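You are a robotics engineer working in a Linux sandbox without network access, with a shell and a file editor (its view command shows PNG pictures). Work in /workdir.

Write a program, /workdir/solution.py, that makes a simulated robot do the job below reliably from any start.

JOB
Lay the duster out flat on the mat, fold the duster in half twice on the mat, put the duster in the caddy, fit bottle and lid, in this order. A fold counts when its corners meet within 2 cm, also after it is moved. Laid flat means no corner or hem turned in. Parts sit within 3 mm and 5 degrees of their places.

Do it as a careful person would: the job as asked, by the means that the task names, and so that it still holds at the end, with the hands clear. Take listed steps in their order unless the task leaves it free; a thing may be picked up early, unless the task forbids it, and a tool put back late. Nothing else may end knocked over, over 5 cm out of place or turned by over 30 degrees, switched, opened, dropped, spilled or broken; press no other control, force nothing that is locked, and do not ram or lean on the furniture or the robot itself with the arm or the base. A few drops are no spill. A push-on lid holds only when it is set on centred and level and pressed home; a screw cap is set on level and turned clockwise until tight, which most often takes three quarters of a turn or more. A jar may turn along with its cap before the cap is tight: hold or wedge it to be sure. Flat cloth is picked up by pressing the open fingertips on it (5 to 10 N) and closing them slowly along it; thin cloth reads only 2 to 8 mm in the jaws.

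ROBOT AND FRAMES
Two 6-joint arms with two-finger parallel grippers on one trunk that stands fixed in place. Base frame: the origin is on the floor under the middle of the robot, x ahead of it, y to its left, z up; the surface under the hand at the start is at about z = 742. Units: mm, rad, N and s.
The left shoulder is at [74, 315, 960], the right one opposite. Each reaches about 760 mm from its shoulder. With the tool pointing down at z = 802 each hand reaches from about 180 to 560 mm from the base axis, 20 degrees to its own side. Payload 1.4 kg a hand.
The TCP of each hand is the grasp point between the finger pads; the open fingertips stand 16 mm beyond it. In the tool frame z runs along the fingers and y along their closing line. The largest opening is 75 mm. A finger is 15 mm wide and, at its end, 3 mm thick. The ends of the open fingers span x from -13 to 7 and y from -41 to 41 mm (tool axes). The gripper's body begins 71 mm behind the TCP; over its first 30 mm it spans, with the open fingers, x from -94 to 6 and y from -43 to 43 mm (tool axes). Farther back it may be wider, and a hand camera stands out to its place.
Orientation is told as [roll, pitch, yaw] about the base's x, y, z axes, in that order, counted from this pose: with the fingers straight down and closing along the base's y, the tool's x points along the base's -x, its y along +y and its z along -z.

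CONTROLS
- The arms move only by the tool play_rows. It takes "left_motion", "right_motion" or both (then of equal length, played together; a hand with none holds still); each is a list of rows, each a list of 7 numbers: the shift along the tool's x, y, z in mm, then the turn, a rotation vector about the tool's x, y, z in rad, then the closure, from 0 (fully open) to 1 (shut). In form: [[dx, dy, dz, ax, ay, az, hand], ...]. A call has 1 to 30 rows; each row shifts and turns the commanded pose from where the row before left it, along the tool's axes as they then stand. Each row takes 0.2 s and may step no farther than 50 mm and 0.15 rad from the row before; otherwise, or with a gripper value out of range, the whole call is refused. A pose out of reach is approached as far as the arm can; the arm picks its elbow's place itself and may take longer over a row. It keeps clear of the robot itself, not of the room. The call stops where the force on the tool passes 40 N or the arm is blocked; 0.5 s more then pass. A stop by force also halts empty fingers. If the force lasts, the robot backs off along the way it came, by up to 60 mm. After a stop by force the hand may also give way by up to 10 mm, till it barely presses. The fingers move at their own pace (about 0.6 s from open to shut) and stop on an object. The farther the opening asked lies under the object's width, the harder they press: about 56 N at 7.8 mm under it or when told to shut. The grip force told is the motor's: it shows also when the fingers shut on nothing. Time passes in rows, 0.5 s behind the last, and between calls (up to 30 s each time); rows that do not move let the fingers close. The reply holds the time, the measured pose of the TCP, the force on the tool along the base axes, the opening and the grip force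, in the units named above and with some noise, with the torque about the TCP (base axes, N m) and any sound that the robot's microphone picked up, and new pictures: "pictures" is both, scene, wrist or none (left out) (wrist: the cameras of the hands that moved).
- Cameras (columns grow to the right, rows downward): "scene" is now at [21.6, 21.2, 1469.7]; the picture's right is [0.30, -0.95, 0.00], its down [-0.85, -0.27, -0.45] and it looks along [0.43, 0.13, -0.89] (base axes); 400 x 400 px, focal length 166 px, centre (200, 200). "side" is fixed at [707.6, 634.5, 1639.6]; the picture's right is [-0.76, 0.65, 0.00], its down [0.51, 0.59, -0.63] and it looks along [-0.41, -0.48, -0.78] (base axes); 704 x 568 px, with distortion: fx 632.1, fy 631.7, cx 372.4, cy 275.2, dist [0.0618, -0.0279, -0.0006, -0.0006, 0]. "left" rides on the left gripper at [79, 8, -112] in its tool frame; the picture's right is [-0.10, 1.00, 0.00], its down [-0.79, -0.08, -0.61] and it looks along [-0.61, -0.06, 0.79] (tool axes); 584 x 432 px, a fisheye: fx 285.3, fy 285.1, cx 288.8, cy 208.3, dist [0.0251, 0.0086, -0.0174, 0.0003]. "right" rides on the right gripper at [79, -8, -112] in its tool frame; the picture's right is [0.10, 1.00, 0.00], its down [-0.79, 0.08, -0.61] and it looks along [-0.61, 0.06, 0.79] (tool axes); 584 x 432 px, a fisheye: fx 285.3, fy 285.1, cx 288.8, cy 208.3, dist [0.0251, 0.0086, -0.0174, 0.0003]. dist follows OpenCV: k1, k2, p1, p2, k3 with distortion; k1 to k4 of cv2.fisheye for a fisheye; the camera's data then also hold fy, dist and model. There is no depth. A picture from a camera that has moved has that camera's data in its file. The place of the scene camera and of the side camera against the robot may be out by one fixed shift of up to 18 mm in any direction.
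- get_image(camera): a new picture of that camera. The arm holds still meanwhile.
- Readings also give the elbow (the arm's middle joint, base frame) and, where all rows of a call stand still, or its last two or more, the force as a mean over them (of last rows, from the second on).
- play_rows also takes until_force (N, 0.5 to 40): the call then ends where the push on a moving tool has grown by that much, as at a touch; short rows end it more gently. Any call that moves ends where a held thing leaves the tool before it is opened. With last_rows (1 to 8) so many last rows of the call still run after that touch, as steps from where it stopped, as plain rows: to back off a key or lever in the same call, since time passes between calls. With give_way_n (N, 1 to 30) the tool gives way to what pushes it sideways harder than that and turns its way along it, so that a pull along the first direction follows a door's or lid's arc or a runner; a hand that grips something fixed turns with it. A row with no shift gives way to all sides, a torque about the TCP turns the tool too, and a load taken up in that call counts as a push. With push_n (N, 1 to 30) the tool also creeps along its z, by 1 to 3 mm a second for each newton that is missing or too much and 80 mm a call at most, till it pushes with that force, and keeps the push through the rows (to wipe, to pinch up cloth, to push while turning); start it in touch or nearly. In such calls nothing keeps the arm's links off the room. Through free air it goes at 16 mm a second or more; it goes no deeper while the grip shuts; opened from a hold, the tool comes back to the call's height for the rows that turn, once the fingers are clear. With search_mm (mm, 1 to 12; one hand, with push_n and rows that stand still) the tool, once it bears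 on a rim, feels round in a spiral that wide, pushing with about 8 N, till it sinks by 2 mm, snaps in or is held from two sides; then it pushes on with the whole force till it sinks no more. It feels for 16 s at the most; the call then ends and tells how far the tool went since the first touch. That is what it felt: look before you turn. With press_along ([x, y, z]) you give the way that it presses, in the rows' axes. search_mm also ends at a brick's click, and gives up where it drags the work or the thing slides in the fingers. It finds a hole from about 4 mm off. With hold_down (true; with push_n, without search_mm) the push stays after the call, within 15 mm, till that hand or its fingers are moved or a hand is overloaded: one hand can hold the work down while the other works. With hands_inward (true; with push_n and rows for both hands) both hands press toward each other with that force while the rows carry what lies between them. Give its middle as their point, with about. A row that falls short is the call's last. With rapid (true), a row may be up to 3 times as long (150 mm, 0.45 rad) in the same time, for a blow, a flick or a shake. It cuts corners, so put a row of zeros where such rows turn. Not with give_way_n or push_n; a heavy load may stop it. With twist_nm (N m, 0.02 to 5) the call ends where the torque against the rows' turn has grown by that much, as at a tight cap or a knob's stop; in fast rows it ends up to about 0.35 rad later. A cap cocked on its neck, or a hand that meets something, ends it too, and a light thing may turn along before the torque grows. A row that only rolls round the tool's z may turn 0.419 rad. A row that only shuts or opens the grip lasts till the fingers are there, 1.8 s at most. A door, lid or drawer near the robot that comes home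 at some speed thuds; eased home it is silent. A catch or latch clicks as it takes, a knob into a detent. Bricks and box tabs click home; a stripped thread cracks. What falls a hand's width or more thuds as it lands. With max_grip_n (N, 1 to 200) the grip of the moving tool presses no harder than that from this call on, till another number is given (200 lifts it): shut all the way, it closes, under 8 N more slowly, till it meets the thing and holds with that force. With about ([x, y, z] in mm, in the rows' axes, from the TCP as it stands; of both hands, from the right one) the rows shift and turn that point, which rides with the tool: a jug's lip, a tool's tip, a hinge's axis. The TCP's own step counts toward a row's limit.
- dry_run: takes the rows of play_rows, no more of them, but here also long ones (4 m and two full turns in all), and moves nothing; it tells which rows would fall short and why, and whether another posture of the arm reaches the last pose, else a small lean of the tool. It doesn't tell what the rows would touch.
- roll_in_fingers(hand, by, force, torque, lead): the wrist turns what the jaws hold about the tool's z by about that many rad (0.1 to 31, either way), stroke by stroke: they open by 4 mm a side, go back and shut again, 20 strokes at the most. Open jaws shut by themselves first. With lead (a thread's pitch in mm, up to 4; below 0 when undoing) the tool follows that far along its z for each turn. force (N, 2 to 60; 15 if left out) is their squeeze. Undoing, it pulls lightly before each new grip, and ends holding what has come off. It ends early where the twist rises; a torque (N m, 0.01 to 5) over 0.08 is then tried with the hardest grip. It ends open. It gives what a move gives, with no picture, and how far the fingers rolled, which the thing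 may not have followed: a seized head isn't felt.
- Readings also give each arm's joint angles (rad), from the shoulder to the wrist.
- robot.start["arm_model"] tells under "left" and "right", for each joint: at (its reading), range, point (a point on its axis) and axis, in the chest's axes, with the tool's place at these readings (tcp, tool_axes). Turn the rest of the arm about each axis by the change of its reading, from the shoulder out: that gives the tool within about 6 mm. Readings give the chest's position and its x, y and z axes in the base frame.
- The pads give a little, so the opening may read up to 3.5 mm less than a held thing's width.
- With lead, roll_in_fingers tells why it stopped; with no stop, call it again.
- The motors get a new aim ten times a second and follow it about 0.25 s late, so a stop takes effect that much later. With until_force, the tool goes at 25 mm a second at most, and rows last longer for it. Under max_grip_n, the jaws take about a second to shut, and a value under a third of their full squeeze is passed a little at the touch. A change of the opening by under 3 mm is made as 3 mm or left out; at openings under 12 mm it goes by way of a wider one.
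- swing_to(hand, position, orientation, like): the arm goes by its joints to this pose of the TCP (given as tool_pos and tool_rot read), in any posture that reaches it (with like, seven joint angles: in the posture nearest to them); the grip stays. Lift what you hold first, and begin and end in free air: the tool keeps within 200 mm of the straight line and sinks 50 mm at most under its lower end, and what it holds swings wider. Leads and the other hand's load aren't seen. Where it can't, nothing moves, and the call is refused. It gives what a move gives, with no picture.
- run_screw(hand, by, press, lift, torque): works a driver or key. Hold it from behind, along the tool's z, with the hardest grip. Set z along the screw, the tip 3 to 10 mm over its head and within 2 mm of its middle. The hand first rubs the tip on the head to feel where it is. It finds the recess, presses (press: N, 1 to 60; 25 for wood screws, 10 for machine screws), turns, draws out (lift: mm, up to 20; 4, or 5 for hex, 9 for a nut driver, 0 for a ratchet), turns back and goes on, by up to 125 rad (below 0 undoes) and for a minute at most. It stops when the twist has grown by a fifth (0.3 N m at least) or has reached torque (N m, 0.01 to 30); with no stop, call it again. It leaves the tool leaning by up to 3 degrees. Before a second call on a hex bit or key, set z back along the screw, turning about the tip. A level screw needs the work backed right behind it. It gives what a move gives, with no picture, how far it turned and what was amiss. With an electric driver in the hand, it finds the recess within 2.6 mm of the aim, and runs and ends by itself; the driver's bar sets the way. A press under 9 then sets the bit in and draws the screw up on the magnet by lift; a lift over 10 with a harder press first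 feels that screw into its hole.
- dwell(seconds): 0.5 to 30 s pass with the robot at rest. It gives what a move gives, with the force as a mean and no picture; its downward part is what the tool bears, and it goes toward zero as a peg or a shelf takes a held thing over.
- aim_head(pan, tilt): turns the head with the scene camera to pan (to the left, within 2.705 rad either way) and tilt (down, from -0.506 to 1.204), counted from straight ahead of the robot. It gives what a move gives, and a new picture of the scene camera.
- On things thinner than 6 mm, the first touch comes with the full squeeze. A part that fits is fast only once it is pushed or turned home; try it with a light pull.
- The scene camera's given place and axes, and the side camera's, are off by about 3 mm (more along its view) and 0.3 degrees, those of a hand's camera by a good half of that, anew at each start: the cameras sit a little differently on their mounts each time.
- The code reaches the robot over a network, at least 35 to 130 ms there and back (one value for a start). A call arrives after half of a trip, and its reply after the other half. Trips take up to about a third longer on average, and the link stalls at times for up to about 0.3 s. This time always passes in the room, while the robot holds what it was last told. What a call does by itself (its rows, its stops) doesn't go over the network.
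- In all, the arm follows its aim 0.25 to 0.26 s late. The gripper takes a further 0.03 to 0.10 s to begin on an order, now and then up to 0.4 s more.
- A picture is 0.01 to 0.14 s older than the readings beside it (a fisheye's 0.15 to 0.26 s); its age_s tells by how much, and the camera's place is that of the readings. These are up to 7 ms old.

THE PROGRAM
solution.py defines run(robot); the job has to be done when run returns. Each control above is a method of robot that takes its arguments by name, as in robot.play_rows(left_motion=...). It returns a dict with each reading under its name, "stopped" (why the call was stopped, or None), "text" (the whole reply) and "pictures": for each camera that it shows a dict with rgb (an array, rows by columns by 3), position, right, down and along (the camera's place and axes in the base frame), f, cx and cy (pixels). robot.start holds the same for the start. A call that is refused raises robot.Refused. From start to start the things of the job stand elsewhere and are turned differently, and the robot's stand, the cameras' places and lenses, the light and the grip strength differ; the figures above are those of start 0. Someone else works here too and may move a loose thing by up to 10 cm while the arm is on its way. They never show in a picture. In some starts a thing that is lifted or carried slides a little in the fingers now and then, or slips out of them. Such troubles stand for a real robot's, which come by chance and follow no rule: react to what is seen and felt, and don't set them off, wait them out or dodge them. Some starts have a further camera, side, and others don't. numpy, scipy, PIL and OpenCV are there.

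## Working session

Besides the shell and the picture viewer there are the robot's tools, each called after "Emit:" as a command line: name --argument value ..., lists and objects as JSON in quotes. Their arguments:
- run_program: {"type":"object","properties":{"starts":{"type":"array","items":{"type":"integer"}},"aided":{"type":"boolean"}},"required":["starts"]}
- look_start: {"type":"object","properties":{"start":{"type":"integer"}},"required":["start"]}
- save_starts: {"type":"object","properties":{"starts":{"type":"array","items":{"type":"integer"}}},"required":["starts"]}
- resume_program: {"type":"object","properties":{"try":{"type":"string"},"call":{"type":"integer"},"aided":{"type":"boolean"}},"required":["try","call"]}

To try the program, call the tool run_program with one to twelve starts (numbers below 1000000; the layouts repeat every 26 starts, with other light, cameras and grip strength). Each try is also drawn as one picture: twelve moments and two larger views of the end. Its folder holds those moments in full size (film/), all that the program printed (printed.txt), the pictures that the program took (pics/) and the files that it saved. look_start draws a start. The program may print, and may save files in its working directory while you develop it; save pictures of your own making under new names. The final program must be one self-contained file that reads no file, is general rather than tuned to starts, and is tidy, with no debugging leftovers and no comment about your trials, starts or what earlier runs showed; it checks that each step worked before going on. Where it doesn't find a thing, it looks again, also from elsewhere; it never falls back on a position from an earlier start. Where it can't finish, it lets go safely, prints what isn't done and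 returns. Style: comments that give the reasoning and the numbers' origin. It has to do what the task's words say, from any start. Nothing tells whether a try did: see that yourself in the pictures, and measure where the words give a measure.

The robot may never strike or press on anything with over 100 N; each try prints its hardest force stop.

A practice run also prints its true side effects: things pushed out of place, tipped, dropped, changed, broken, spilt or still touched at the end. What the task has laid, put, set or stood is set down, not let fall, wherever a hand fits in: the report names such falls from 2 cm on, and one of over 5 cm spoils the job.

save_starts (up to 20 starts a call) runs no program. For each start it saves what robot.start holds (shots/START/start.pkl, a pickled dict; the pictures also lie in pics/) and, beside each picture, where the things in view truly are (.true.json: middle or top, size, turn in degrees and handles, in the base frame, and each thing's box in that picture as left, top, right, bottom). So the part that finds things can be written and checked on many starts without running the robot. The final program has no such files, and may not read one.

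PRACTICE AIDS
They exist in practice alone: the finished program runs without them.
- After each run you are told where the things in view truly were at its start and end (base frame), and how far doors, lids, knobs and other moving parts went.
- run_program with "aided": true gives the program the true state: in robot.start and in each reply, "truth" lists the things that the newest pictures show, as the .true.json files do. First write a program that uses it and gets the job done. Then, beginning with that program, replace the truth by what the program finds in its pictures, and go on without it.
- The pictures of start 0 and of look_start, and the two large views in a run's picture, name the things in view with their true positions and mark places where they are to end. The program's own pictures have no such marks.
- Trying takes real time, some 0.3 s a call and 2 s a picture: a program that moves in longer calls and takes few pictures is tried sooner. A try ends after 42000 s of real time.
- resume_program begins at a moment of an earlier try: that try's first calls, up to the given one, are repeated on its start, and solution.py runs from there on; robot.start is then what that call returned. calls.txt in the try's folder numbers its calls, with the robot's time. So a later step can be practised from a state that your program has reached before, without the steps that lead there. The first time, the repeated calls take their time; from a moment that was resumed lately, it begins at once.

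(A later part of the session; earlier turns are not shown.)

```bash
cd /workdir; cat > show_truth.py <<'E'
import json,glob,pickle
for s in range(26):
    th={}
    for f in glob.glob(f'shots/{s}/pics/*.true.json'):
        for t in json.load(open(f))['things']:
            th[t['name']+('T' if 'top' in t else '')]=t
    d=pickle.load(open(f'shots/{s}/start.pkl','rb'))
    print(s, list(d['pictures']), d['left_tool_pos'], d['right_tool_pos'], d['head pan, tilt'], d['chest position'], d['pictures']['scene']['f'])
    for k,t in th.items():
        print('   ',k,{a:b for a,b in t.items() if a not in('name','box','corners')})
E
python3 show_truth.py
```

```text
0 ['scene', 'right', 'left', 'side'] [213.5, 512.8, 972.1] [271.7, -21.4, 975.6] [0.304, 1.105] [0.1, -0.1, 960.1] 165.5
    duster {'centre': [467.0, 121.0, 766.0], 'top_z': 810.0, 'own_corners': [[461.0, 108.0, 743.0], [478.0, 26.0, 743.0], [466.0, 182.0, 780.0], [530.0, 202.0, 743.0]], 'lies_open': 0.2}
    matT {'top': [380.0, 100.0, 742.0], 'size': [410.0, 410.0], 'yaw': -90.0}
    caddyT {'top': [340.0, -245.0, 744.0], 'size': [188.0, 188.0], 'yaw': -90.0}
    polish bottle {'centre': [534.0, 366.0, 792.0], 'size': [32.0, 32.0, 104.0], 'yaw': 109.0, 'tilt': 0, 'foot_top_z': [740.0, 844.0]}
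    caddy lid {'centre': [282.0, 457.0, 760.0], 'size': [198.0, 198.0, 40.0], 'yaw': -96.0, 'tilt': 0, 'foot_top_z': [740.0, 780.0]}
    caddy {'centre': [364.0, -245.0, 767.0], 'size': [196.0, 244.0, 55.0], 'yaw': -90.0, 'tilt': 0, 'foot_top_z': [740.0, 795.0]}
1 ['scene', 'right', 'left', 'side'] [221.2, 507.6, 971.5] [263.6, -69.7, 974.7] [0.169, 1.012] [0.1, 0.1, 960.0] 186.1
    duster {'centre': [525.0, 111.0, 762.0], 'top_z': 802.0, 'own_corners': [[526.0, 112.0, 743.0], [572.0, 33.0, 743.0], [507.0, 166.0, 758.0], [540.0, 235.0, 744.0]], 'lies_open': 0.23}
    matT {'top': [480.0, 100.0, 742.0], 'size': [410.0, 410.0], 'yaw': -90.0}
    caddyT {'top': [440.0, -245.0, 744.0], 'size': [188.0, 188.0], 'yaw': -90.0}
    polish bottle {'centre': [554.0, 347.0, 792.0], 'size': [32.0, 32.0, 104.0], 'yaw': 99.0, 'tilt': 0, 'foot_top_z': [740.0, 844.0]}
    caddy lid {'centre': [420.0, 531.0, 760.0], 'size': [198.0, 198.0, 40.0], 'yaw': -156.0, 'tilt': 0, 'foot_top_z': [740.0, 780.0]}
    caddy {'centre': [464.0, -245.0, 767.0], 'size': [196.0, 244.0, 55.0], 'yaw': -90.0, 'tilt': 0, 'foot_top_z': [740.0, 795.0]}
2 ['scene', 'right', 'left', 'side'] [218.4, 510.3, 1027.4] [270.4, -32.0, 975.4] [0.169, 0.927] [0.2, -0.0, 959.8] 166.3
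    duster {'centre': [542.0, 91.0, 765.0], 'top_z': 811.0, 'own_corners': [[535.0, 91.0, 743.0], [545.0, -10.0, 750.0], [521.0, 119.0, 774.0], [565.0, 200.0, 744.0]], 'lies_open': 0.22}
    matT {'top': [480.0, 100.0, 742.0], 'size': [410.0, 410.0], 'yaw': -90.0}
    caddyT {'top': [440.0, -245.0, 744.0], 'size': [188.0, 188.0], 'yaw': -90.0}
    polish bottle {'centre': [553.0, 457.0, 792.0], 'size': [32.0, 32.0, 104.0], 'yaw': -142.0, 'tilt': 0, 'foot_top_z': [740.0, 844.0]}
    caddy lid {'centre': [397.0, 516.0, 760.0], 'size': [198.0, 198.0, 40.0], 'yaw': -178.0, 'tilt': 0, 'foot_top_z': [740.0, 780.0]}
    caddy {'centre': [464.0, -245.0, 767.0], 'size': [196.0, 244.0, 55.0], 'yaw': -90.0, 'tilt': 0, 'foot_top_z': [740.0, 795.0]}
3 ['scene', 'right', 'left', 'side'] [276.8, 443.3, 970.8] [329.4, -215.5, 975.2] [-0.04, 1.077] [0.1, -0.1, 960.1] 173.4
    duster {'centre': [386.0, -31.0, 763.0], 'top_z': 801.0, 'own_corners': [[382.0, -41.0, 743.0], [383.0, -110.0, 750.0], [350.0, 10.0, 779.0], [417.0, 42.0, 743.0]], 'lies_open': 0.21}
    matT {'top': [380.0, -50.0, 742.0], 'size': [410.0, 410.0], 'yaw': -90.0}
    caddyT {'top': [340.0, -395.0, 744.0], 'size': [188.0, 188.0], 'yaw': -90.0}
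    polish bottle {'centre': [560.0, 243.0, 792.0], 'size': [32.0, 32.0, 104.0], 'yaw': -115.0, 'tilt': 0, 'foot_top_z': [740.0, 844.0]}
    caddy lid {'centre': [325.0, 324.0, 760.0], 'size': [198.0, 198.0, 40.0], 'yaw': -91.0, 'tilt': 0, 'foot_top_z': [740.0, 780.0]}
    caddy {'centre': [364.0, -395.0, 767.0], 'size': [196.0, 244.0, 55.0], 'yaw': -90.0, 'tilt': 0, 'foot_top_z': [740.0, 795.0]}
4 ['scene', 'right', 'left', 'side'] [256.9, 468.9, 972.1] [256.2, -87.9, 1009.0] [0.094, 1.014] [-0.0, 0.0, 959.9] 152.6
    duster {'centre': [530.0, -29.0, 764.0], 'top_z': 810.0, 'own_corners': [[512.0, -37.0, 746.0], [493.0, -127.0, 743.0], [572.0, 23.0, 767.0], [587.0, 59.0, 743.0]], 'lies_open': 0.25}
    matT {'top': [430.0, 0.0, 742.0], 'size': [410.0, 410.0], 'yaw': -90.0}
    caddyT {'top': [390.0, -345.0, 744.0], 'size': [188.0, 188.0], 'yaw': -90.0}
    polish bottle {'centre': [546.0, 307.0, 792.0], 'size': [32.0, 32.0, 104.0], 'yaw': -159.0, 'tilt': 0, 'foot_top_z': [740.0, 844.0]}
    caddy lid {'centre': [359.0, 375.0, 760.0], 'size': [198.0, 198.0, 40.0], 'yaw': -109.0, 'tilt': 0, 'foot_top_z': [740.0, 780.0]}
    caddy {'centre': [414.0, -345.0, 767.0], 'size': [196.0, 244.0, 55.0], 'yaw': -90.0, 'tilt': 0, 'foot_top_z': [740.0, 795.0]}
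5 ['scene', 'right', 'left', 'side'] [173.0, 532.5, 1018.9] [269.7, 14.9, 976.4] [0.36, 1.157] [0.0, 0.1, 959.9] 172.4
    duster {'centre': [405.0, 96.0, 761.0], 'top_z': 794.0, 'own_corners': [[407.0, 100.0, 743.0], [412.0, 8.0, 743.0], [405.0, 139.0, 763.0], [465.0, 178.0, 744.0]], 'lies_open': 0.21}
    matT {'top': [380.0, 150.0, 742.0], 'size': [410.0, 410.0], 'yaw': -90.0}
    caddyT {'top': [340.0, -195.0, 744.0], 'size': [188.0, 188.0], 'yaw': -90.0}
    polish bottle {'centre': [290.0, 602.0, 792.0], 'size': [32.0, 32.0, 104.0], 'yaw': 86.0, 'tilt': 0, 'foot_top_z': [740.0, 844.0]}
    caddy lid {'centre': [307.0, 418.0, 761.0], 'size': [198.0, 198.0, 40.0], 'yaw': 178.0, 'tilt': 1, 'foot_top_z': [740.0, 783.0]}
    caddy {'centre': [364.0, -195.0, 767.0], 'size': [196.0, 244.0, 55.0], 'yaw': -90.0, 'tilt': 0, 'foot_top_z': [740.0, 795.0]}
6 ['scene', 'right', 'left', 'side'] [240.3, 492.5, 971.4] [315.9, -107.4, 975.5] [0.105, 1.201] [-0.2, 0.0, 960.0] 177.4
    duster {'centre': [467.0, 32.0, 763.0], 'top_z': 798.0, 'own_corners': [[451.0, 24.0, 746.0], [493.0, -43.0, 761.0], [436.0, 91.0, 767.0], [462.0, 144.0, 744.0]], 'lies_open': 0.2}
    matT {'top': [480.0, 50.0, 742.0], 'size': [410.0, 410.0], 'yaw': -90.0}
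    caddyT {'top': [440.0, -295.0, 744.0], 'size': [188.0, 188.0], 'yaw': -90.0}
    polish bottle {'centre': [507.0, 321.0, 792.0], 'size': [32.0, 32.0, 104.0], 'yaw': 44.0, 'tilt': 0, 'foot_top_z': [740.0, 844.0]}
    caddy lid {'centre': [517.0, 499.0, 760.0], 'size': [198.0, 198.0, 40.0], 'yaw': 166.0, 'tilt': 0, 'foot_top_z': [740.0, 780.0]}
    caddy {'centre': [464.0, -295.0, 767.0], 'size': [196.0, 244.0, 55.0], 'yaw': -90.0, 'tilt': 0, 'foot_top_z': [740.0, 795.0]}
7 ['scene', 'right', 'left', 'side'] [211.4, 510.5, 997.7] [266.8, -63.7, 975.0] [0.295, 1.107] [0.2, -0.0, 960.1] 162.5
    duster {'centre': [399.0, 77.0, 761.0], 'top_z': 802.0, 'own_corners': [[392.0, 62.0, 743.0], [414.0, -21.0, 746.0], [360.0, 146.0, 772.0], [415.0, 189.0, 743.0]], 'lies_open': 0.25}
    matT {'top': [380.0, 100.0, 742.0], 'size': [410.0, 410.0], 'yaw': -90.0}
    caddyT {'top': [340.0, -245.0, 744.0], 'size': [188.0, 188.0], 'yaw': -90.0}
    polish bottle {'centre': [583.0, 399.0, 792.0], 'size': [32.0, 32.0, 104.0], 'yaw': 11.0, 'tilt': 0, 'foot_top_z': [740.0, 844.0]}
    caddy lid {'centre': [336.0, 450.0, 760.0], 'size': [198.0, 198.0, 40.0], 'yaw': 46.0, 'tilt': 0, 'foot_top_z': [740.0, 780.0]}
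    caddy {'centre': [364.0, -245.0, 767.0], 'size': [196.0, 244.0, 55.0], 'yaw': -90.0, 'tilt': 0, 'foot_top_z': [740.0, 795.0]}
8 ['scene', 'right', 'left', 'side'] [241.5, 490.4, 971.7] [316.7, -104.0, 975.7] [0.171, 1.056] [-0.0, -0.2, 960.0] 200.3
    duster {'centre': [508.0, 116.0, 766.0], 'top_z': 808.0, 'own_corners': [[512.0, 105.0, 743.0], [532.0, 33.0, 746.0], [475.0, 153.0, 775.0], [523.0, 207.0, 744.0]], 'lies_open': 0.2}
    matT {'top': [430.0, 50.0, 742.0], 'size': [410.0, 410.0], 'yaw': -90.0}
    caddyT {'top': [390.0, -295.0, 744.0], 'size': [188.0, 188.0], 'yaw': -90.0}
    polish bottle {'centre': [706.0, 302.0, 792.0], 'size': [32.0, 32.0, 104.0], 'yaw': 102.0, 'tilt': 0, 'foot_top_z': [740.0, 844.0]}
    caddy lid {'centre': [423.0, 431.0, 760.0], 'size': [198.0, 198.0, 40.0], 'yaw': 166.0, 'tilt': 0, 'foot_top_z': [740.0, 780.0]}
    caddy {'centre': [414.0, -295.0, 767.0], 'size': [196.0, 244.0, 55.0], 'yaw': -90.0, 'tilt': 0, 'foot_top_z': [740.0, 795.0]}
9 ['scene', 'right', 'left', 'side'] [207.4, 509.7, 1000.8] [269.5, -17.5, 976.4] [0.326, 0.979] [0.2, -0.0, 960.0] 189.3
    duster {'centre': [598.0, 169.0, 762.0], 'top_z': 804.0, 'own_corners': [[583.0, 161.0, 743.0], [610.0, 75.0, 747.0], [609.0, 235.0, 768.0], [617.0, 263.0, 743.0]], 'lies_open': 0.24}
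    matT {'top': [530.0, 150.0, 742.0], 'size': [410.0, 410.0], 'yaw': -90.0}
    caddyT {'top': [490.0, -195.0, 744.0], 'size': [188.0, 188.0], 'yaw': -90.0}
    polish bottle {'centre': [708.0, 423.0, 792.0], 'size': [32.0, 32.0, 104.0], 'yaw': 168.0, 'tilt': 0, 'foot_top_z': [740.0, 844.0]}
    caddy lid {'centre': [445.0, 467.0, 761.0], 'size': [198.0, 198.0, 40.0], 'yaw': -143.0, 'tilt': 0, 'foot_top_z': [740.0, 782.0]}
    caddy {'centre': [514.0, -195.0, 767.0], 'size': [196.0, 244.0, 55.0], 'yaw': -90.0, 'tilt': 0, 'foot_top_z': [740.0, 795.0]}
10 ['scene', 'right', 'left', 'side'] [214.3, 515.0, 971.6] [268.9, -27.8, 975.6] [0.197, 0.953] [-0.0, -0.1, 960.2] 188.0
    duster {'centre': [447.0, 104.0, 764.0], 'top_z': 805.0, 'own_corners': [[449.0, 103.0, 744.0], [510.0, 50.0, 743.0], [449.0, 167.0, 769.0], [445.0, 226.0, 743.0]], 'lies_open': 0.2}
    matT {'top': [480.0, 100.0, 742.0], 'size': [410.0, 410.0], 'yaw': -90.0}
    caddyT {'top': [440.0, -245.0, 744.0], 'size': [188.0, 188.0], 'yaw': -90.0}
    polish bottle {'centre': [564.0, 494.0, 792.0], 'size': [32.0, 32.0, 104.0], 'yaw': -88.0, 'tilt': 0, 'foot_top_z': [740.0, 844.0]}
    caddy lid {'centre': [418.0, 580.0, 760.0], 'size': [198.0, 198.0, 40.0], 'yaw': -96.0, 'tilt': 0, 'foot_top_z': [740.0, 780.0]}
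    caddy {'centre': [464.0, -245.0, 767.0], 'size': [196.0, 244.0, 55.0], 'yaw': -90.0, 'tilt': 0, 'foot_top_z': [740.0, 795.0]}
11 ['scene', 'right', 'left', 'side'] [228.4, 501.2, 971.8] [263.7, -71.3, 974.6] [0.237, 1.023] [-0.1, 0.0, 960.0] 195.6
    duster {'centre': [580.0, 109.0, 765.0], 'top_z': 813.0, 'own_corners': [[586.0, 107.0, 743.0], [646.0, 44.0, 743.0], [573.0, 174.0, 753.0], [574.0, 212.0, 744.0]], 'lies_open': 0.23}
    matT {'top': [530.0, 100.0, 742.0], 'size': [410.0, 410.0], 'yaw': -90.0}
    caddyT {'top': [490.0, -245.0, 744.0], 'size': [188.0, 188.0], 'yaw': -90.0}
    polish bottle {'centre': [754.0, 393.0, 792.0], 'size': [32.0, 32.0, 104.0], 'yaw': 179.0, 'tilt': 0, 'foot_top_z': [740.0, 844.0]}
    caddy lid {'centre': [492.0, 443.0, 760.0], 'size': [198.0, 198.0, 40.0], 'yaw': -14.0, 'tilt': 0, 'foot_top_z': [740.0, 780.0]}
    caddy {'centre': [514.0, -245.0, 767.0], 'size': [196.0, 244.0, 55.0], 'yaw': -90.0, 'tilt': 0, 'foot_top_z': [740.0, 795.0]}
12 ['scene', 'right', 'left', 'side'] [204.6, 519.4, 1009.0] [271.2, -2.1, 976.3] [0.279, 1.0] [0.0, -0.0, 959.9] 158.0
    duster {'centre': [474.0, 141.0, 763.0], 'top_z': 806.0, 'own_corners': [[491.0, 145.0, 743.0], [497.0, 56.0, 753.0], [500.0, 198.0, 761.0], [501.0, 248.0, 743.0]], 'lies_open': 0.24}
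    matT {'top': [480.0, 150.0, 742.0], 'size': [410.0, 410.0], 'yaw': -90.0}
    caddyT {'top': [440.0, -195.0, 744.0], 'size': [188.0, 188.0], 'yaw': -90.0}
    polish bottle {'centre': [736.0, 417.0, 792.0], 'size': [32.0, 32.0, 104.0], 'yaw': -101.0, 'tilt': 0, 'foot_top_z': [740.0, 844.0]}
    caddy lid {'centre': [421.0, 558.0, 760.0], 'size': [198.0, 198.0, 40.0], 'yaw': -118.0, 'tilt': 0, 'foot_top_z': [740.0, 780.0]}
    caddy {'centre': [464.0, -195.0, 767.0], 'size': [196.0, 244.0, 55.0], 'yaw': -90.0, 'tilt': 0, 'foot_top_z': [740.0, 795.0]}
13 ['scene', 'right', 'left', 'side'] [262.1, 466.0, 971.6] [308.9, -135.2, 978.6] [-0.002, 0.949] [-0.0, 0.2, 960.0] 203.3
    duster {'centre': [488.0, -54.0, 765.0], 'top_z': 817.0, 'own_corners': [[495.0, -65.0, 743.0], [535.0, -142.0, 750.0], [484.0, -2.0, 782.0], [506.0, 38.0, 743.0]], 'lies_open': 0.24}
    matT {'top': [480.0, 0.0, 742.0], 'size': [410.0, 410.0], 'yaw': -90.0}
    caddyT {'top': [440.0, -345.0, 744.0], 'size': [188.0, 188.0], 'yaw': -90.0}
    polish bottle {'centre': [612.0, 278.0, 792.0], 'size': [32.0, 32.0, 104.0], 'yaw': 95.0, 'tilt': 0, 'foot_top_z': [740.0, 844.0]}
    caddy lid {'centre': [407.0, 299.0, 761.0], 'size': [198.0, 198.0, 40.0], 'yaw': -157.0, 'tilt': 1, 'foot_top_z': [740.0, 782.0]}
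    caddy {'centre': [464.0, -345.0, 767.0], 'size': [196.0, 244.0, 55.0], 'yaw': -90.0, 'tilt': 0, 'foot_top_z': [740.0, 795.0]}
14 ['scene', 'right', 'left', 'side'] [257.5, 472.4, 970.9] [300.4, -140.1, 975.3] [0.11, 1.201] [0.1, 0.1, 960.0] 162.1
    duster {'centre': [471.0, 20.0, 762.0], 'top_z': 806.0, 'own_corners': [[479.0, 15.0, 743.0], [521.0, -73.0, 743.0], [438.0, 68.0, 762.0], [466.0, 119.0, 743.0]], 'lies_open': 0.21}
    matT {'top': [430.0, 0.0, 742.0], 'size': [410.0, 410.0], 'yaw': -90.0}
    caddyT {'top': [390.0, -345.0, 744.0], 'size': [188.0, 188.0], 'yaw': -90.0}
    polish bottle {'centre': [546.0, 336.0, 792.0], 'size': [32.0, 32.0, 104.0], 'yaw': 2.0, 'tilt': 0, 'foot_top_z': [740.0, 844.0]}
    caddy lid {'centre': [388.0, 395.0, 760.0], 'size': [198.0, 198.0, 40.0], 'yaw': -14.0, 'tilt': 0, 'foot_top_z': [740.0, 780.0]}
    caddy {'centre': [414.0, -345.0, 767.0], 'size': [196.0, 244.0, 55.0], 'yaw': -90.0, 'tilt': 0, 'foot_top_z': [740.0, 795.0]}
15 ['scene', 'right', 'left', 'side'] [222.6, 506.2, 975.1] [266.9, -58.2, 975.1] [0.133, 1.154] [-0.1, 0.0, 960.1] 203.2
    duster {'centre': [457.0, 90.0, 766.0], 'top_z': 810.0, 'own_corners': [[454.0, 79.0, 745.0], [504.0, 23.0, 743.0], [455.0, 166.0, 773.0], [432.0, 176.0, 743.0]], 'lies_open': 0.23}
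    matT {'top': [480.0, 100.0, 742.0], 'size': [410.0, 410.0], 'yaw': -90.0}
    caddyT {'top': [440.0, -245.0, 744.0], 'size': [188.0, 188.0], 'yaw': -90.0}
    polish bottle {'centre': [472.0, 334.0, 792.0], 'size': [32.0, 32.0, 104.0], 'yaw': -104.0, 'tilt': 0, 'foot_top_z': [740.0, 844.0]}
    caddy lid {'centre': [461.0, 491.0, 760.0], 'size': [198.0, 198.0, 40.0], 'yaw': 84.0, 'tilt': 0, 'foot_top_z': [740.0, 780.0]}
    caddy {'centre': [464.0, -245.0, 767.0], 'size': [196.0, 244.0, 55.0], 'yaw': -90.0, 'tilt': 0, 'foot_top_z': [740.0, 795.0]}
16 ['scene', 'right', 'left', 'side'] [261.1, 469.1, 971.1] [310.1, -119.7, 975.0] [0.038, 0.88] [-0.1, -0.0, 960.0] 167.8
    duster {'centre': [473.0, 5.0, 765.0], 'top_z': 811.0, 'own_corners': [[478.0, -7.0, 743.0], [527.0, -65.0, 743.0], [468.0, 70.0, 769.0], [521.0, 110.0, 743.0]], 'lies_open': 0.19}
    matT {'top': [480.0, 0.0, 742.0], 'size': [410.0, 410.0], 'yaw': -90.0}
    caddyT {'top': [440.0, -345.0, 744.0], 'size': [188.0, 188.0], 'yaw': -90.0}
    polish bottle {'centre': [635.0, 290.0, 792.0], 'size': [32.0, 32.0, 104.0], 'yaw': 38.0, 'tilt': 0, 'foot_top_z': [740.0, 844.0]}
    caddy lid {'centre': [473.0, 371.0, 760.0], 'size': [198.0, 198.0, 40.0], 'yaw': 98.0, 'tilt': 0, 'foot_top_z': [740.0, 780.0]}
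    caddy {'centre': [464.0, -345.0, 767.0], 'size': [196.0, 244.0, 55.0], 'yaw': -90.0, 'tilt': 0, 'foot_top_z': [740.0, 795.0]}
17 ['scene', 'right', 'left', 'side'] [222.6, 506.6, 970.3] [266.6, -64.6, 1011.5] [0.155, 1.145] [-0.0, 0.1, 959.8] 205.0
    duster {'centre': [434.0, 84.0, 768.0], 'top_z': 811.0, 'own_corners': [[439.0, 86.0, 745.0], [483.0, 11.0, 743.0], [402.0, 122.0, 774.0], [444.0, 184.0, 745.0]], 'lies_open': 0.18}
    matT {'top': [480.0, 100.0, 742.0], 'size': [410.0, 410.0], 'yaw': -90.0}
    caddyT {'top': [440.0, -245.0, 744.0], 'size': [188.0, 188.0], 'yaw': -90.0}
    polish bottle {'centre': [624.0, 383.0, 792.0], 'size': [32.0, 32.0, 104.0], 'yaw': 105.0, 'tilt': 0, 'foot_top_z': [740.0, 844.0]}
    caddy lid {'centre': [438.0, 506.0, 760.0], 'size': [198.0, 198.0, 40.0], 'yaw': -176.0, 'tilt': 0, 'foot_top_z': [740.0, 780.0]}
    caddy {'centre': [464.0, -245.0, 767.0], 'size': [196.0, 244.0, 55.0], 'yaw': -90.0, 'tilt': 0, 'foot_top_z': [740.0, 795.0]}
18 ['scene', 'right', 'left', 'side'] [257.8, 471.9, 971.1] [259.4, -86.1, 1013.7] [0.009, 1.176] [0.1, -0.0, 960.0] 166.2
    duster {'centre': [535.0, -40.0, 763.0], 'top_z': 806.0, 'own_corners': [[529.0, -44.0, 743.0], [564.0, -137.0, 743.0], [505.0, -8.0, 769.0], [555.0, 39.0, 743.0]], 'lies_open': 0.23}
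    matT {'top': [480.0, 0.0, 742.0], 'size': [410.0, 410.0], 'yaw': -90.0}
    caddyT {'top': [440.0, -345.0, 744.0], 'size': [188.0, 188.0], 'yaw': -90.0}
    polish bottle {'centre': [536.0, 274.0, 792.0], 'size': [32.0, 32.0, 104.0], 'yaw': -32.0, 'tilt': 0, 'foot_top_z': [740.0, 844.0]}
    caddy lid {'centre': [487.0, 455.0, 760.0], 'size': [198.0, 198.0, 40.0], 'yaw': -69.0, 'tilt': 0, 'foot_top_z': [740.0, 780.0]}
    caddy {'centre': [464.0, -345.0, 767.0], 'size': [196.0, 244.0, 55.0], 'yaw': -90.0, 'tilt': 0, 'foot_top_z': [740.0, 795.0]}
19 ['scene', 'right', 'left', 'side'] [276.4, 441.9, 971.9] [338.4, -203.4, 975.0] [0.037, 1.021] [0.1, -0.2, 960.1] 188.6
    duster {'centre': [392.0, -75.0, 768.0], 'top_z': 808.0, 'own_corners': [[390.0, -62.0, 749.0], [429.0, -136.0, 743.0], [384.0, -26.0, 785.0], [393.0, 32.0, 743.0]], 'lies_open': 0.17}
    matT {'top': [380.0, -50.0, 742.0], 'size': [410.0, 410.0], 'yaw': -90.0}
    caddyT {'top': [340.0, -395.0, 744.0], 'size': [188.0, 188.0], 'yaw': -90.0}
    polish bottle {'centre': [385.0, 191.0, 792.0], 'size': [32.0, 32.0, 104.0], 'yaw': -104.0, 'tilt': 0, 'foot_top_z': [740.0, 844.0]}
    caddy lid {'centre': [412.0, 375.0, 760.0], 'size': [198.0, 198.0, 40.0], 'yaw': 144.0, 'tilt': 0, 'foot_top_z': [740.0, 780.0]}
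    caddy {'centre': [364.0, -395.0, 767.0], 'size': [196.0, 244.0, 55.0], 'yaw': -90.0, 'tilt': 0, 'foot_top_z': [740.0, 795.0]}
    leaflet {'centre': [751.0, -157.0, 873.0], 'size': [420.0, 193.0, 265.0], 'yaw': -94.0, 'tilt': 0, 'foot_top_z': [740.0, 1005.0]}
20 ['scene', 'right', 'left', 'side'] [211.3, 506.8, 972.4] [269.8, -18.2, 999.4] [0.188, 1.129] [0.0, -0.0, 960.1] 149.4
    duster {'centre': [479.0, 58.0, 764.0], 'top_z': 807.0, 'own_corners': [[471.0, 53.0, 743.0], [506.0, -30.0, 746.0], [464.0, 77.0, 759.0], [508.0, 153.0, 743.0]], 'lies_open': 0.23}
    matT {'top': [430.0, 100.0, 742.0], 'size': [410.0, 410.0], 'yaw': -90.0}
    caddyT {'top': [390.0, -245.0, 744.0], 'size': [188.0, 188.0], 'yaw': -90.0}
    polish bottle {'centre': [505.0, 457.0, 792.0], 'size': [32.0, 32.0, 104.0], 'yaw': -162.0, 'tilt': 0, 'foot_top_z': [740.0, 844.0]}
    caddy lid {'centre': [334.0, 409.0, 760.0], 'size': [198.0, 198.0, 40.0], 'yaw': 177.0, 'tilt': 0, 'foot_top_z': [740.0, 780.0]}
    caddy {'centre': [414.0, -245.0, 767.0], 'size': [196.0, 244.0, 55.0], 'yaw': -90.0, 'tilt': 0, 'foot_top_z': [740.0, 795.0]}
21 ['scene', 'right', 'left', 'side'] [194.0, 523.5, 1030.2] [270.7, -3.4, 975.9] [0.3, 1.086] [-0.1, -0.2, 960.0] 161.3
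    duster {'centre': [474.0, 124.0, 765.0], 'top_z': 805.0, 'own_corners': [[465.0, 121.0, 743.0], [479.0, 39.0, 743.0], [483.0, 162.0, 760.0], [529.0, 197.0, 743.0]], 'lies_open': 0.22}
    matT {'top': [430.0, 150.0, 742.0], 'size': [410.0, 410.0], 'yaw': -90.0}
    caddyT {'top': [390.0, -195.0, 744.0], 'size': [188.0, 188.0], 'yaw': -90.0}
    polish bottle {'centre': [611.0, 562.0, 792.0], 'size': [32.0, 32.0, 104.0], 'yaw': 89.0, 'tilt': 0, 'foot_top_z': [740.0, 844.0]}
    caddy lid {'centre': [383.0, 462.0, 760.0], 'size': [198.0, 198.0, 40.0], 'yaw': -89.0, 'tilt': 0, 'foot_top_z': [740.0, 780.0]}
    caddy {'centre': [414.0, -195.0, 767.0], 'size': [196.0, 244.0, 55.0], 'yaw': -90.0, 'tilt': 0, 'foot_top_z': [740.0, 795.0]}
22 ['scene', 'right', 'left', 'side'] [277.6, 443.0, 972.4] [330.1, -215.1, 975.1] [-0.086, 1.14] [-0.2, 0.1, 960.2] 159.0
    duster {'centre': [453.0, -52.0, 763.0], 'top_z': 811.0, 'own_corners': [[439.0, -59.0, 744.0], [476.0, -139.0, 743.0], [438.0, -12.0, 768.0], [487.0, 41.0, 743.0]], 'lies_open': 0.2}
    matT {'top': [430.0, -50.0, 742.0], 'size': [410.0, 410.0], 'yaw': -90.0}
    caddyT {'top': [390.0, -395.0, 744.0], 'size': [188.0, 188.0], 'yaw': -90.0}
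    polish bottle {'centre': [705.0, 241.0, 792.0], 'size': [32.0, 32.0, 104.0], 'yaw': -111.0, 'tilt': 0, 'foot_top_z': [740.0, 844.0]}
    caddy lid {'centre': [374.0, 264.0, 760.0], 'size': [198.0, 198.0, 40.0], 'yaw': -84.0, 'tilt': 0, 'foot_top_z': [740.0, 780.0]}
    caddy {'centre': [414.0, -395.0, 767.0], 'size': [196.0, 244.0, 55.0], 'yaw': -90.0, 'tilt': 0, 'foot_top_z': [740.0, 795.0]}
23 ['scene', 'right', 'left', 'side'] [239.1, 490.1, 971.7] [312.5, -111.3, 975.5] [0.164, 0.998] [-0.1, 0.1, 959.9] 172.0
    duster {'centre': [452.0, 56.0, 765.0], 'top_z': 819.0, 'own_corners': [[450.0, 42.0, 743.0], [514.0, -10.0, 743.0], [431.0, 122.0, 765.0], [433.0, 160.0, 743.0]], 'lies_open': 0.22}
    matT {'top': [480.0, 50.0, 742.0], 'size': [410.0, 410.0], 'yaw': -90.0}
    caddyT {'top': [440.0, -295.0, 744.0], 'size': [188.0, 188.0], 'yaw': -90.0}
    polish bottle {'centre': [590.0, 370.0, 792.0], 'size': [32.0, 32.0, 104.0], 'yaw': -10.0, 'tilt': 0, 'foot_top_z': [740.0, 844.0]}
    caddy lid {'centre': [399.0, 454.0, 760.0], 'size': [198.0, 198.0, 40.0], 'yaw': -177.0, 'tilt': 0, 'foot_top_z': [740.0, 780.0]}
    caddy {'centre': [464.0, -295.0, 767.0], 'size': [196.0, 244.0, 55.0], 'yaw': -90.0, 'tilt': 0, 'foot_top_z': [740.0, 795.0]}
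24 ['scene', 'right', 'left', 'side'] [241.4, 491.8, 971.7] [257.9, -89.0, 1013.9] [0.035, 0.962] [0.1, 0.2, 960.0] 178.8
    duster {'centre': [447.0, 56.0, 769.0], 'top_z': 814.0, 'own_corners': [[445.0, 64.0, 746.0], [468.0, -25.0, 743.0], [445.0, 114.0, 778.0], [463.0, 168.0, 743.0]], 'lies_open': 0.19}
    matT {'top': [480.0, 50.0, 742.0], 'size': [410.0, 410.0], 'yaw': -90.0}
    caddyT {'top': [440.0, -295.0, 744.0], 'size': [188.0, 188.0], 'yaw': -90.0}
    polish bottle {'centre': [493.0, 309.0, 792.0], 'size': [32.0, 32.0, 104.0], 'yaw': 132.0, 'tilt': 0, 'foot_top_z': [740.0, 844.0]}
    caddy lid {'centre': [482.0, 474.0, 760.0], 'size': [198.0, 198.0, 40.0], 'yaw': 161.0, 'tilt': 0, 'foot_top_z': [740.0, 780.0]}
    caddy {'centre': [464.0, -295.0, 767.0], 'size': [196.0, 244.0, 55.0], 'yaw': -90.0, 'tilt': 0, 'foot_top_z': [740.0, 795.0]}
25 ['scene', 'right', 'left', 'side'] [251.9, 475.0, 969.7] [310.0, -123.9, 975.5] [0.117, 1.103] [0.2, -0.1, 960.0] 179.5
    duster {'centre': [354.0, 34.0, 765.0], 'top_z': 808.0, 'own_corners': [[357.0, 35.0, 744.0], [401.0, -26.0, 743.0], [374.0, 81.0, 770.0], [386.0, 148.0, 744.0]], 'lies_open': 0.22}
    matT {'top': [380.0, 0.0, 742.0], 'size': [410.0, 410.0], 'yaw': -90.0}
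    caddyT {'top': [340.0, -345.0, 744.0], 'size': [188.0, 188.0], 'yaw': -90.0}
    polish bottle {'centre': [563.0, 372.0, 792.0], 'size': [32.0, 32.0, 104.0], 'yaw': 135.0, 'tilt': 0, 'foot_top_z': [740.0, 844.0]}
    caddy lid {'centre': [355.0, 411.0, 760.0], 'size': [198.0, 198.0, 40.0], 'yaw': -108.0, 'tilt': 0, 'foot_top_z': [740.0, 780.0]}
    caddy {'centre': [364.0, -345.0, 767.0], 'size': [196.0, 244.0, 55.0], 'yaw': -90.0, 'tilt': 0, 'foot_top_z': [740.0, 795.0]}
```

```bash
cd /workdir; cat > mont.py <<'E'
import sys,cv2,numpy as np
def mont(files,cols,out,scale=1.0,labels=None):
    ims=[cv2.imread(f) if isinstance(f,str) else f for f in files]
    ims=[cv2.resize(i,None,fx=scale,fy=scale,interpolation=cv2.INTER_AREA if scale<1 else cv2.INTER_CUBIC) for i in ims]
    h=max(i.shape[0] for i in ims); w=max(i.shape[1] for i in ims)
    rows=(len(ims)+cols-1)//cols
    M=np.zeros((rows*h,cols*w,3),np.uint8)
    for k,i in enumerate(ims):
        r,c=divmod(k,cols); M[r*h:r*h+i.shape[0],c*w:c*w+i.shape[1]]=i
        l=labels[k] if labels else (files[k][-28:] if isinstance(files[k],str) else str(k))
        cv2.putText(M,l,(c*w+3,r*h+14),0,0.45,(0,0,0),3);cv2.putText(M,l,(c*w+3,r*h+14),0,0.45,(255,255,255),1)
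    cv2.imwrite(out,M)
if __name__=='__main__':
    mont(sys.argv[4:],int(sys.argv[2]),sys.argv[1],float(sys.argv[3]))
E
mkdir -p v; python3 mont.py v/a.png 3 0.8 shots/{1,2,3,4,5,6,7,8,9}/pics/000_side.png;  python3 mont.py v/b.png 4 1 shots/{1,2,3,4,5,6,7,8,9,10,11,12}/pics/000_scene.png
```

```text
(no output)
```

View /workdir/v/a.png

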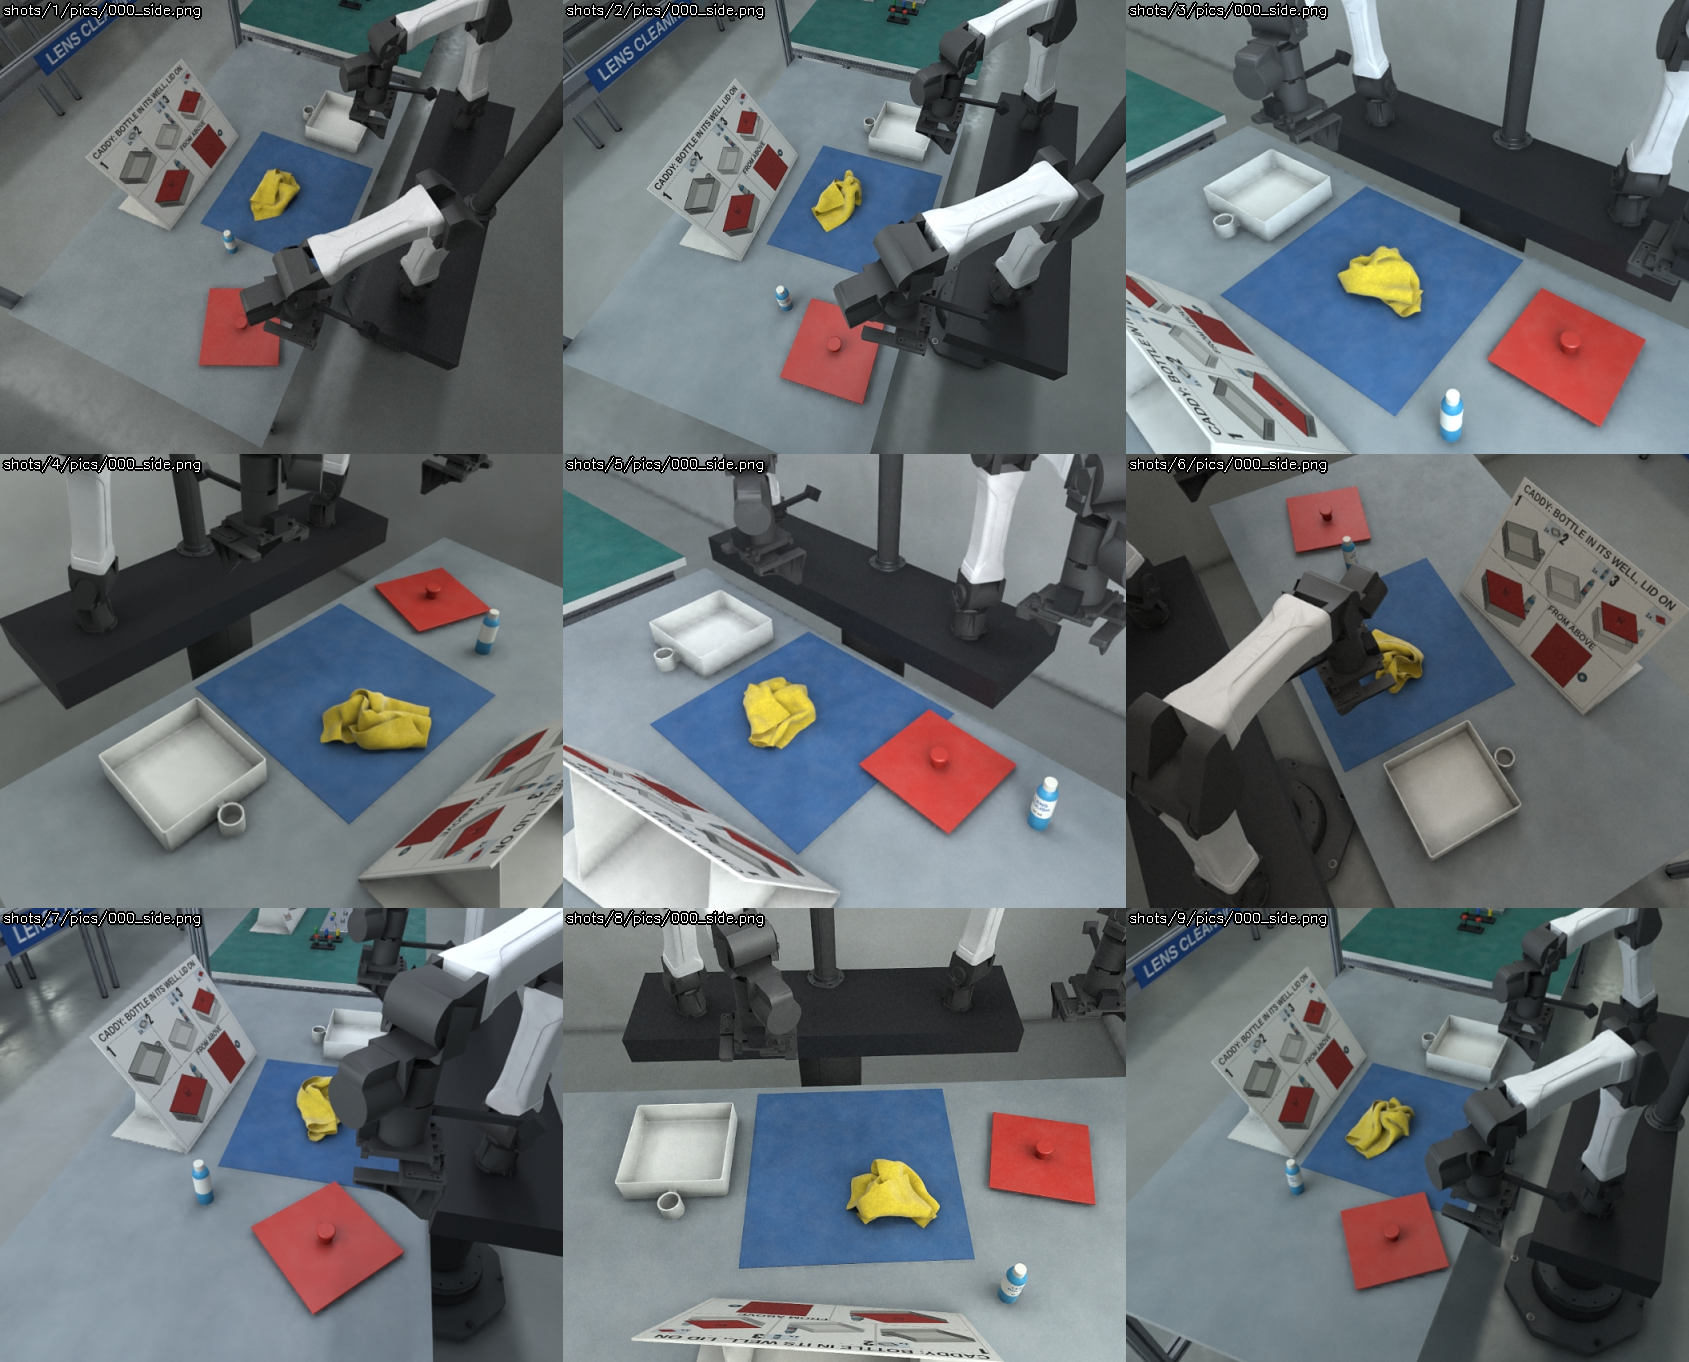

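View /workdir/v/b.png

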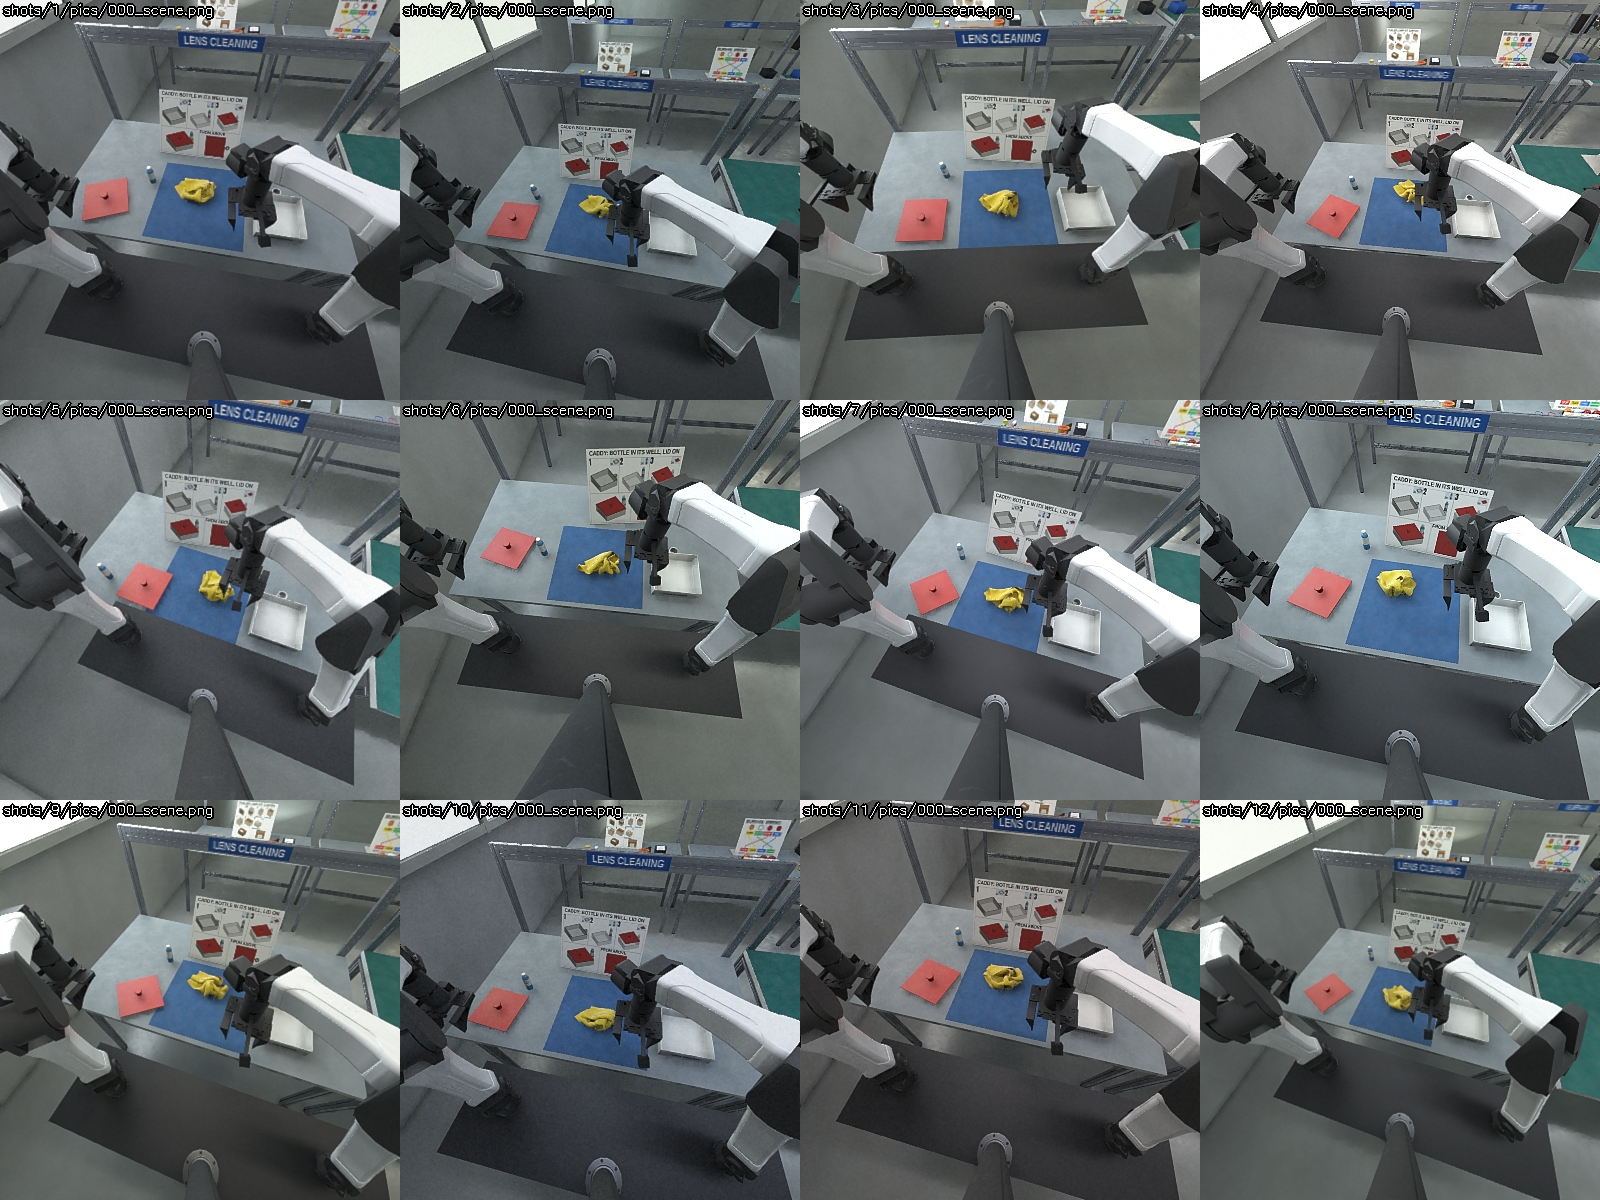

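```bash
cd /workdir; cat > kin.py <<'E'
import numpy as np
from scipy.spatial.transform import Rotation as Rot
R0=np.diag([-1.,1.,-1.])
def rv(v): return Rot.from_rotvec(v).as_matrix()
def rpy2R(r): return Rot.from_euler('xyz',r).as_matrix()@R0
def R2rpy(R): return Rot.from_matrix(R@R0).as_euler('xyz')
class Kin:
    def __init__(s,m,chest):
        k=[0,1,3,4,5,6]
        s.at=np.array(m['at'])[k]; s.rng=np.array(m['range'])[k]
        s.pt=np.array(m['point'])[k]+chest; s.ax=np.array(m['axis'])[k]
        s.ax/=np.linalg.norm(s.ax,axis=1)[:,None]
        s.p0=np.array(m['tcp'])+chest
        s.R0=Rot.from_matrix(np.array(m['tool_axes']).T).as_matrix()
    def fk(s,q,full=False):
        R=np.eye(3);t=np.zeros(3);P=[];A=[]
        for i in range(6):
            P.append(R@s.pt[i]+t);A.append(R@s.ax[i])
            r=rv(s.ax[i]*(q[i]-s.at[i]))
            t=t+R@(s.pt[i]-r@s.pt[i]);R=R@r
        if full: return R@s.p0+t,R@s.R0,np.array(P),np.array(A)
        return R@s.p0+t,R@s.R0
E
python3 -c "
import pickle,numpy as np
from kin import *
np.set_printoptions(precision=3,suppress=True)
for s in (0,3):
  d=pickle.load(open(f'shots/{s}/start.pkl','rb'))
  for h in ('left','right'):
    k=Kin(d['arm_model'][h],np.array([0,0,960.]))
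    print(h,k.R0,rpy2R(d[h+'_tool_rot']))
    for q in ([0,0,np.pi/2,0,np.pi/2,0],[0,0,np.pi/2,np.pi/2,np.pi/2,0]):
        p,R,P,A=k.fk(q,True);print(p);print(R);print(np.c_[P,A])
"
```

```text
left [[-1.    -0.008 -0.005]
 [-0.008  1.     0.005]
 [ 0.005  0.005 -1.   ]] [[-1.    -0.007 -0.005]
 [-0.007  1.     0.005]
 [ 0.005  0.005 -1.   ]]
[ 565.309  299.968 1240.013]
[[-0.  0.  1.]
 [ 0.  1. -0.]
 [-1.  0. -0.]]
[[  60.     300.     919.1      0.       0.      -1.   ]
 [  80.021  299.934  960.       0.       1.       0.   ]
 [  80.057  299.991 1223.952    0.       1.      -0.   ]
 [ 325.001  299.993 1284.012    0.       1.      -0.   ]
 [ 399.009  300.022 1323.481   -0.       0.       1.   ]
 [ 434.302  300.041 1284.002   -1.       0.       0.   ]]
[ 281.002  299.969 1043.705]
[[-1.  0. -0.]
 [ 0.  1. -0.]
 [ 0. -0. -1.]]
[[  60.     300.     919.1      0.       0.      -1.   ]
 [  80.021  299.934  960.       0.       1.       0.   ]
 [  80.057  299.991 1223.952    0.       1.      -0.   ]
 [ 325.001  299.993 1284.012    0.       1.      -0.   ]
 [ 364.47   300.022 1210.005    1.      -0.       0.   ]
 [ 324.991  300.041 1174.712    0.       0.       1.   ]]
right [[-1.    -0.013  0.006]
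 [-0.013  1.     0.002]
 [-0.006  0.002 -1.   ]] [[-1.    -0.012  0.005]
 [-0.012  1.     0.002]
 [-0.005  0.002 -1.   ]]
[ 565.413 -300.057 1240.002]
[[ 0.  0.  1.]
 [-0.  1. -0.]
 [-1. -0.  0.]]
[[  60.    -300.     919.1      0.       0.       1.   ]
 [  80.032 -299.986  960.       0.       1.       0.   ]
 [  80.004 -300.003 1223.955    0.       1.      -0.   ]
 [ 325.06  -300.001 1284.027    0.       1.      -0.   ]
 [ 399.081 -300.037 1323.463    0.      -0.      -1.   ]
 [ 434.361 -300.016 1284.049    1.      -0.       0.   ]]
[ 281.034 -300.036 1043.673]
[[-1.  0.  0.]
 [ 0.  1.  0.]
 [-0.  0. -1.]]
[[  60.    -300.     919.1      0.       0.       1.   ]
 [  80.032 -299.986  960.       0.       1.       0.   ]
 [  80.004 -300.003 1223.955    0.       1.      -0.   ]
 [ 325.06  -300.001 1284.027    0.       1.      -0.   ]
 [ 364.496 -300.034 1210.005   -1.       0.      -0.   ]
 [ 325.082 -300.008 1174.725    0.       0.      -1.   ]]
left [[-1.    -0.008 -0.019]
 [-0.008  1.     0.   ]
 [ 0.019  0.    -1.   ]] [[-1.    -0.009 -0.019]
 [-0.009  1.    -0.   ]
 [ 0.019  0.    -1.   ]]
[ 565.278  299.978 1239.952]
[[-0. -0.  1.]
 [ 0.  1.  0.]
 [-1.  0. -0.]]
[[  60.     300.     919.1      0.       0.      -1.   ]
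 [  80.     299.93   960.      -0.       1.       0.   ]
 [  80.015  300.011 1223.983   -0.       1.       0.   ]
 [ 324.999  299.96  1283.977   -0.       1.       0.   ]
 [ 399.054  299.971 1323.47     0.      -0.       1.   ]
 [ 434.316  300.052 1283.969   -1.       0.       0.   ]]
[ 280.975  299.972 1043.697]
[[-1.  0. -0.]
 [ 0.  1. -0.]
 [ 0. -0. -1.]]
[[  60.     300.     919.1      0.       0.      -1.   ]
 [  80.     299.93   960.      -0.       1.       0.   ]
 [  80.015  300.011 1223.983   -0.       1.       0.   ]
 [ 324.999  299.96  1283.977   -0.       1.       0.   ]
 [ 364.492  299.97  1209.921    1.      -0.      -0.   ]
 [ 324.991  300.049 1174.659    0.       0.       1.   ]]
right [[-1.    -0.004  0.002]
 [-0.004  1.     0.012]
 [-0.002  0.012 -1.   ]] [[-1.    -0.004  0.002]
 [-0.004  1.     0.012]
 [-0.002  0.012 -1.   ]]
[ 565.279 -300.011 1240.043]
[[-0. -0.  1.]
 [ 0.  1.  0.]
 [-1.  0. -0.]]
[[  60.    -300.     919.1      0.       0.       1.   ]
 [  79.962 -299.985  960.      -0.       1.       0.   ]
 [  79.958 -300.007 1223.971   -0.       1.       0.   ]
 [ 324.956 -299.967 1284.047   -0.       1.       0.   ]
 [ 398.957 -300.034 1323.573   -0.      -0.      -1.   ]
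 [ 434.26  -299.983 1284.008    1.      -0.      -0.   ]]
[ 280.953 -300.019 1043.724]
[[-1.  0. -0.]
 [ 0.  1. -0.]
 [ 0. -0. -1.]]
[[  60.    -300.     919.1      0.       0.       1.   ]
 [  79.962 -299.985  960.      -0.       1.       0.   ]
 [  79.958 -300.007 1223.971   -0.       1.       0.   ]
 [ 324.956 -299.967 1284.047   -0.       1.       0.   ]
 [ 364.482 -300.035 1210.046   -1.      -0.       0.   ]
 [ 324.917 -299.986 1174.743   -0.      -0.      -1.   ]]
```

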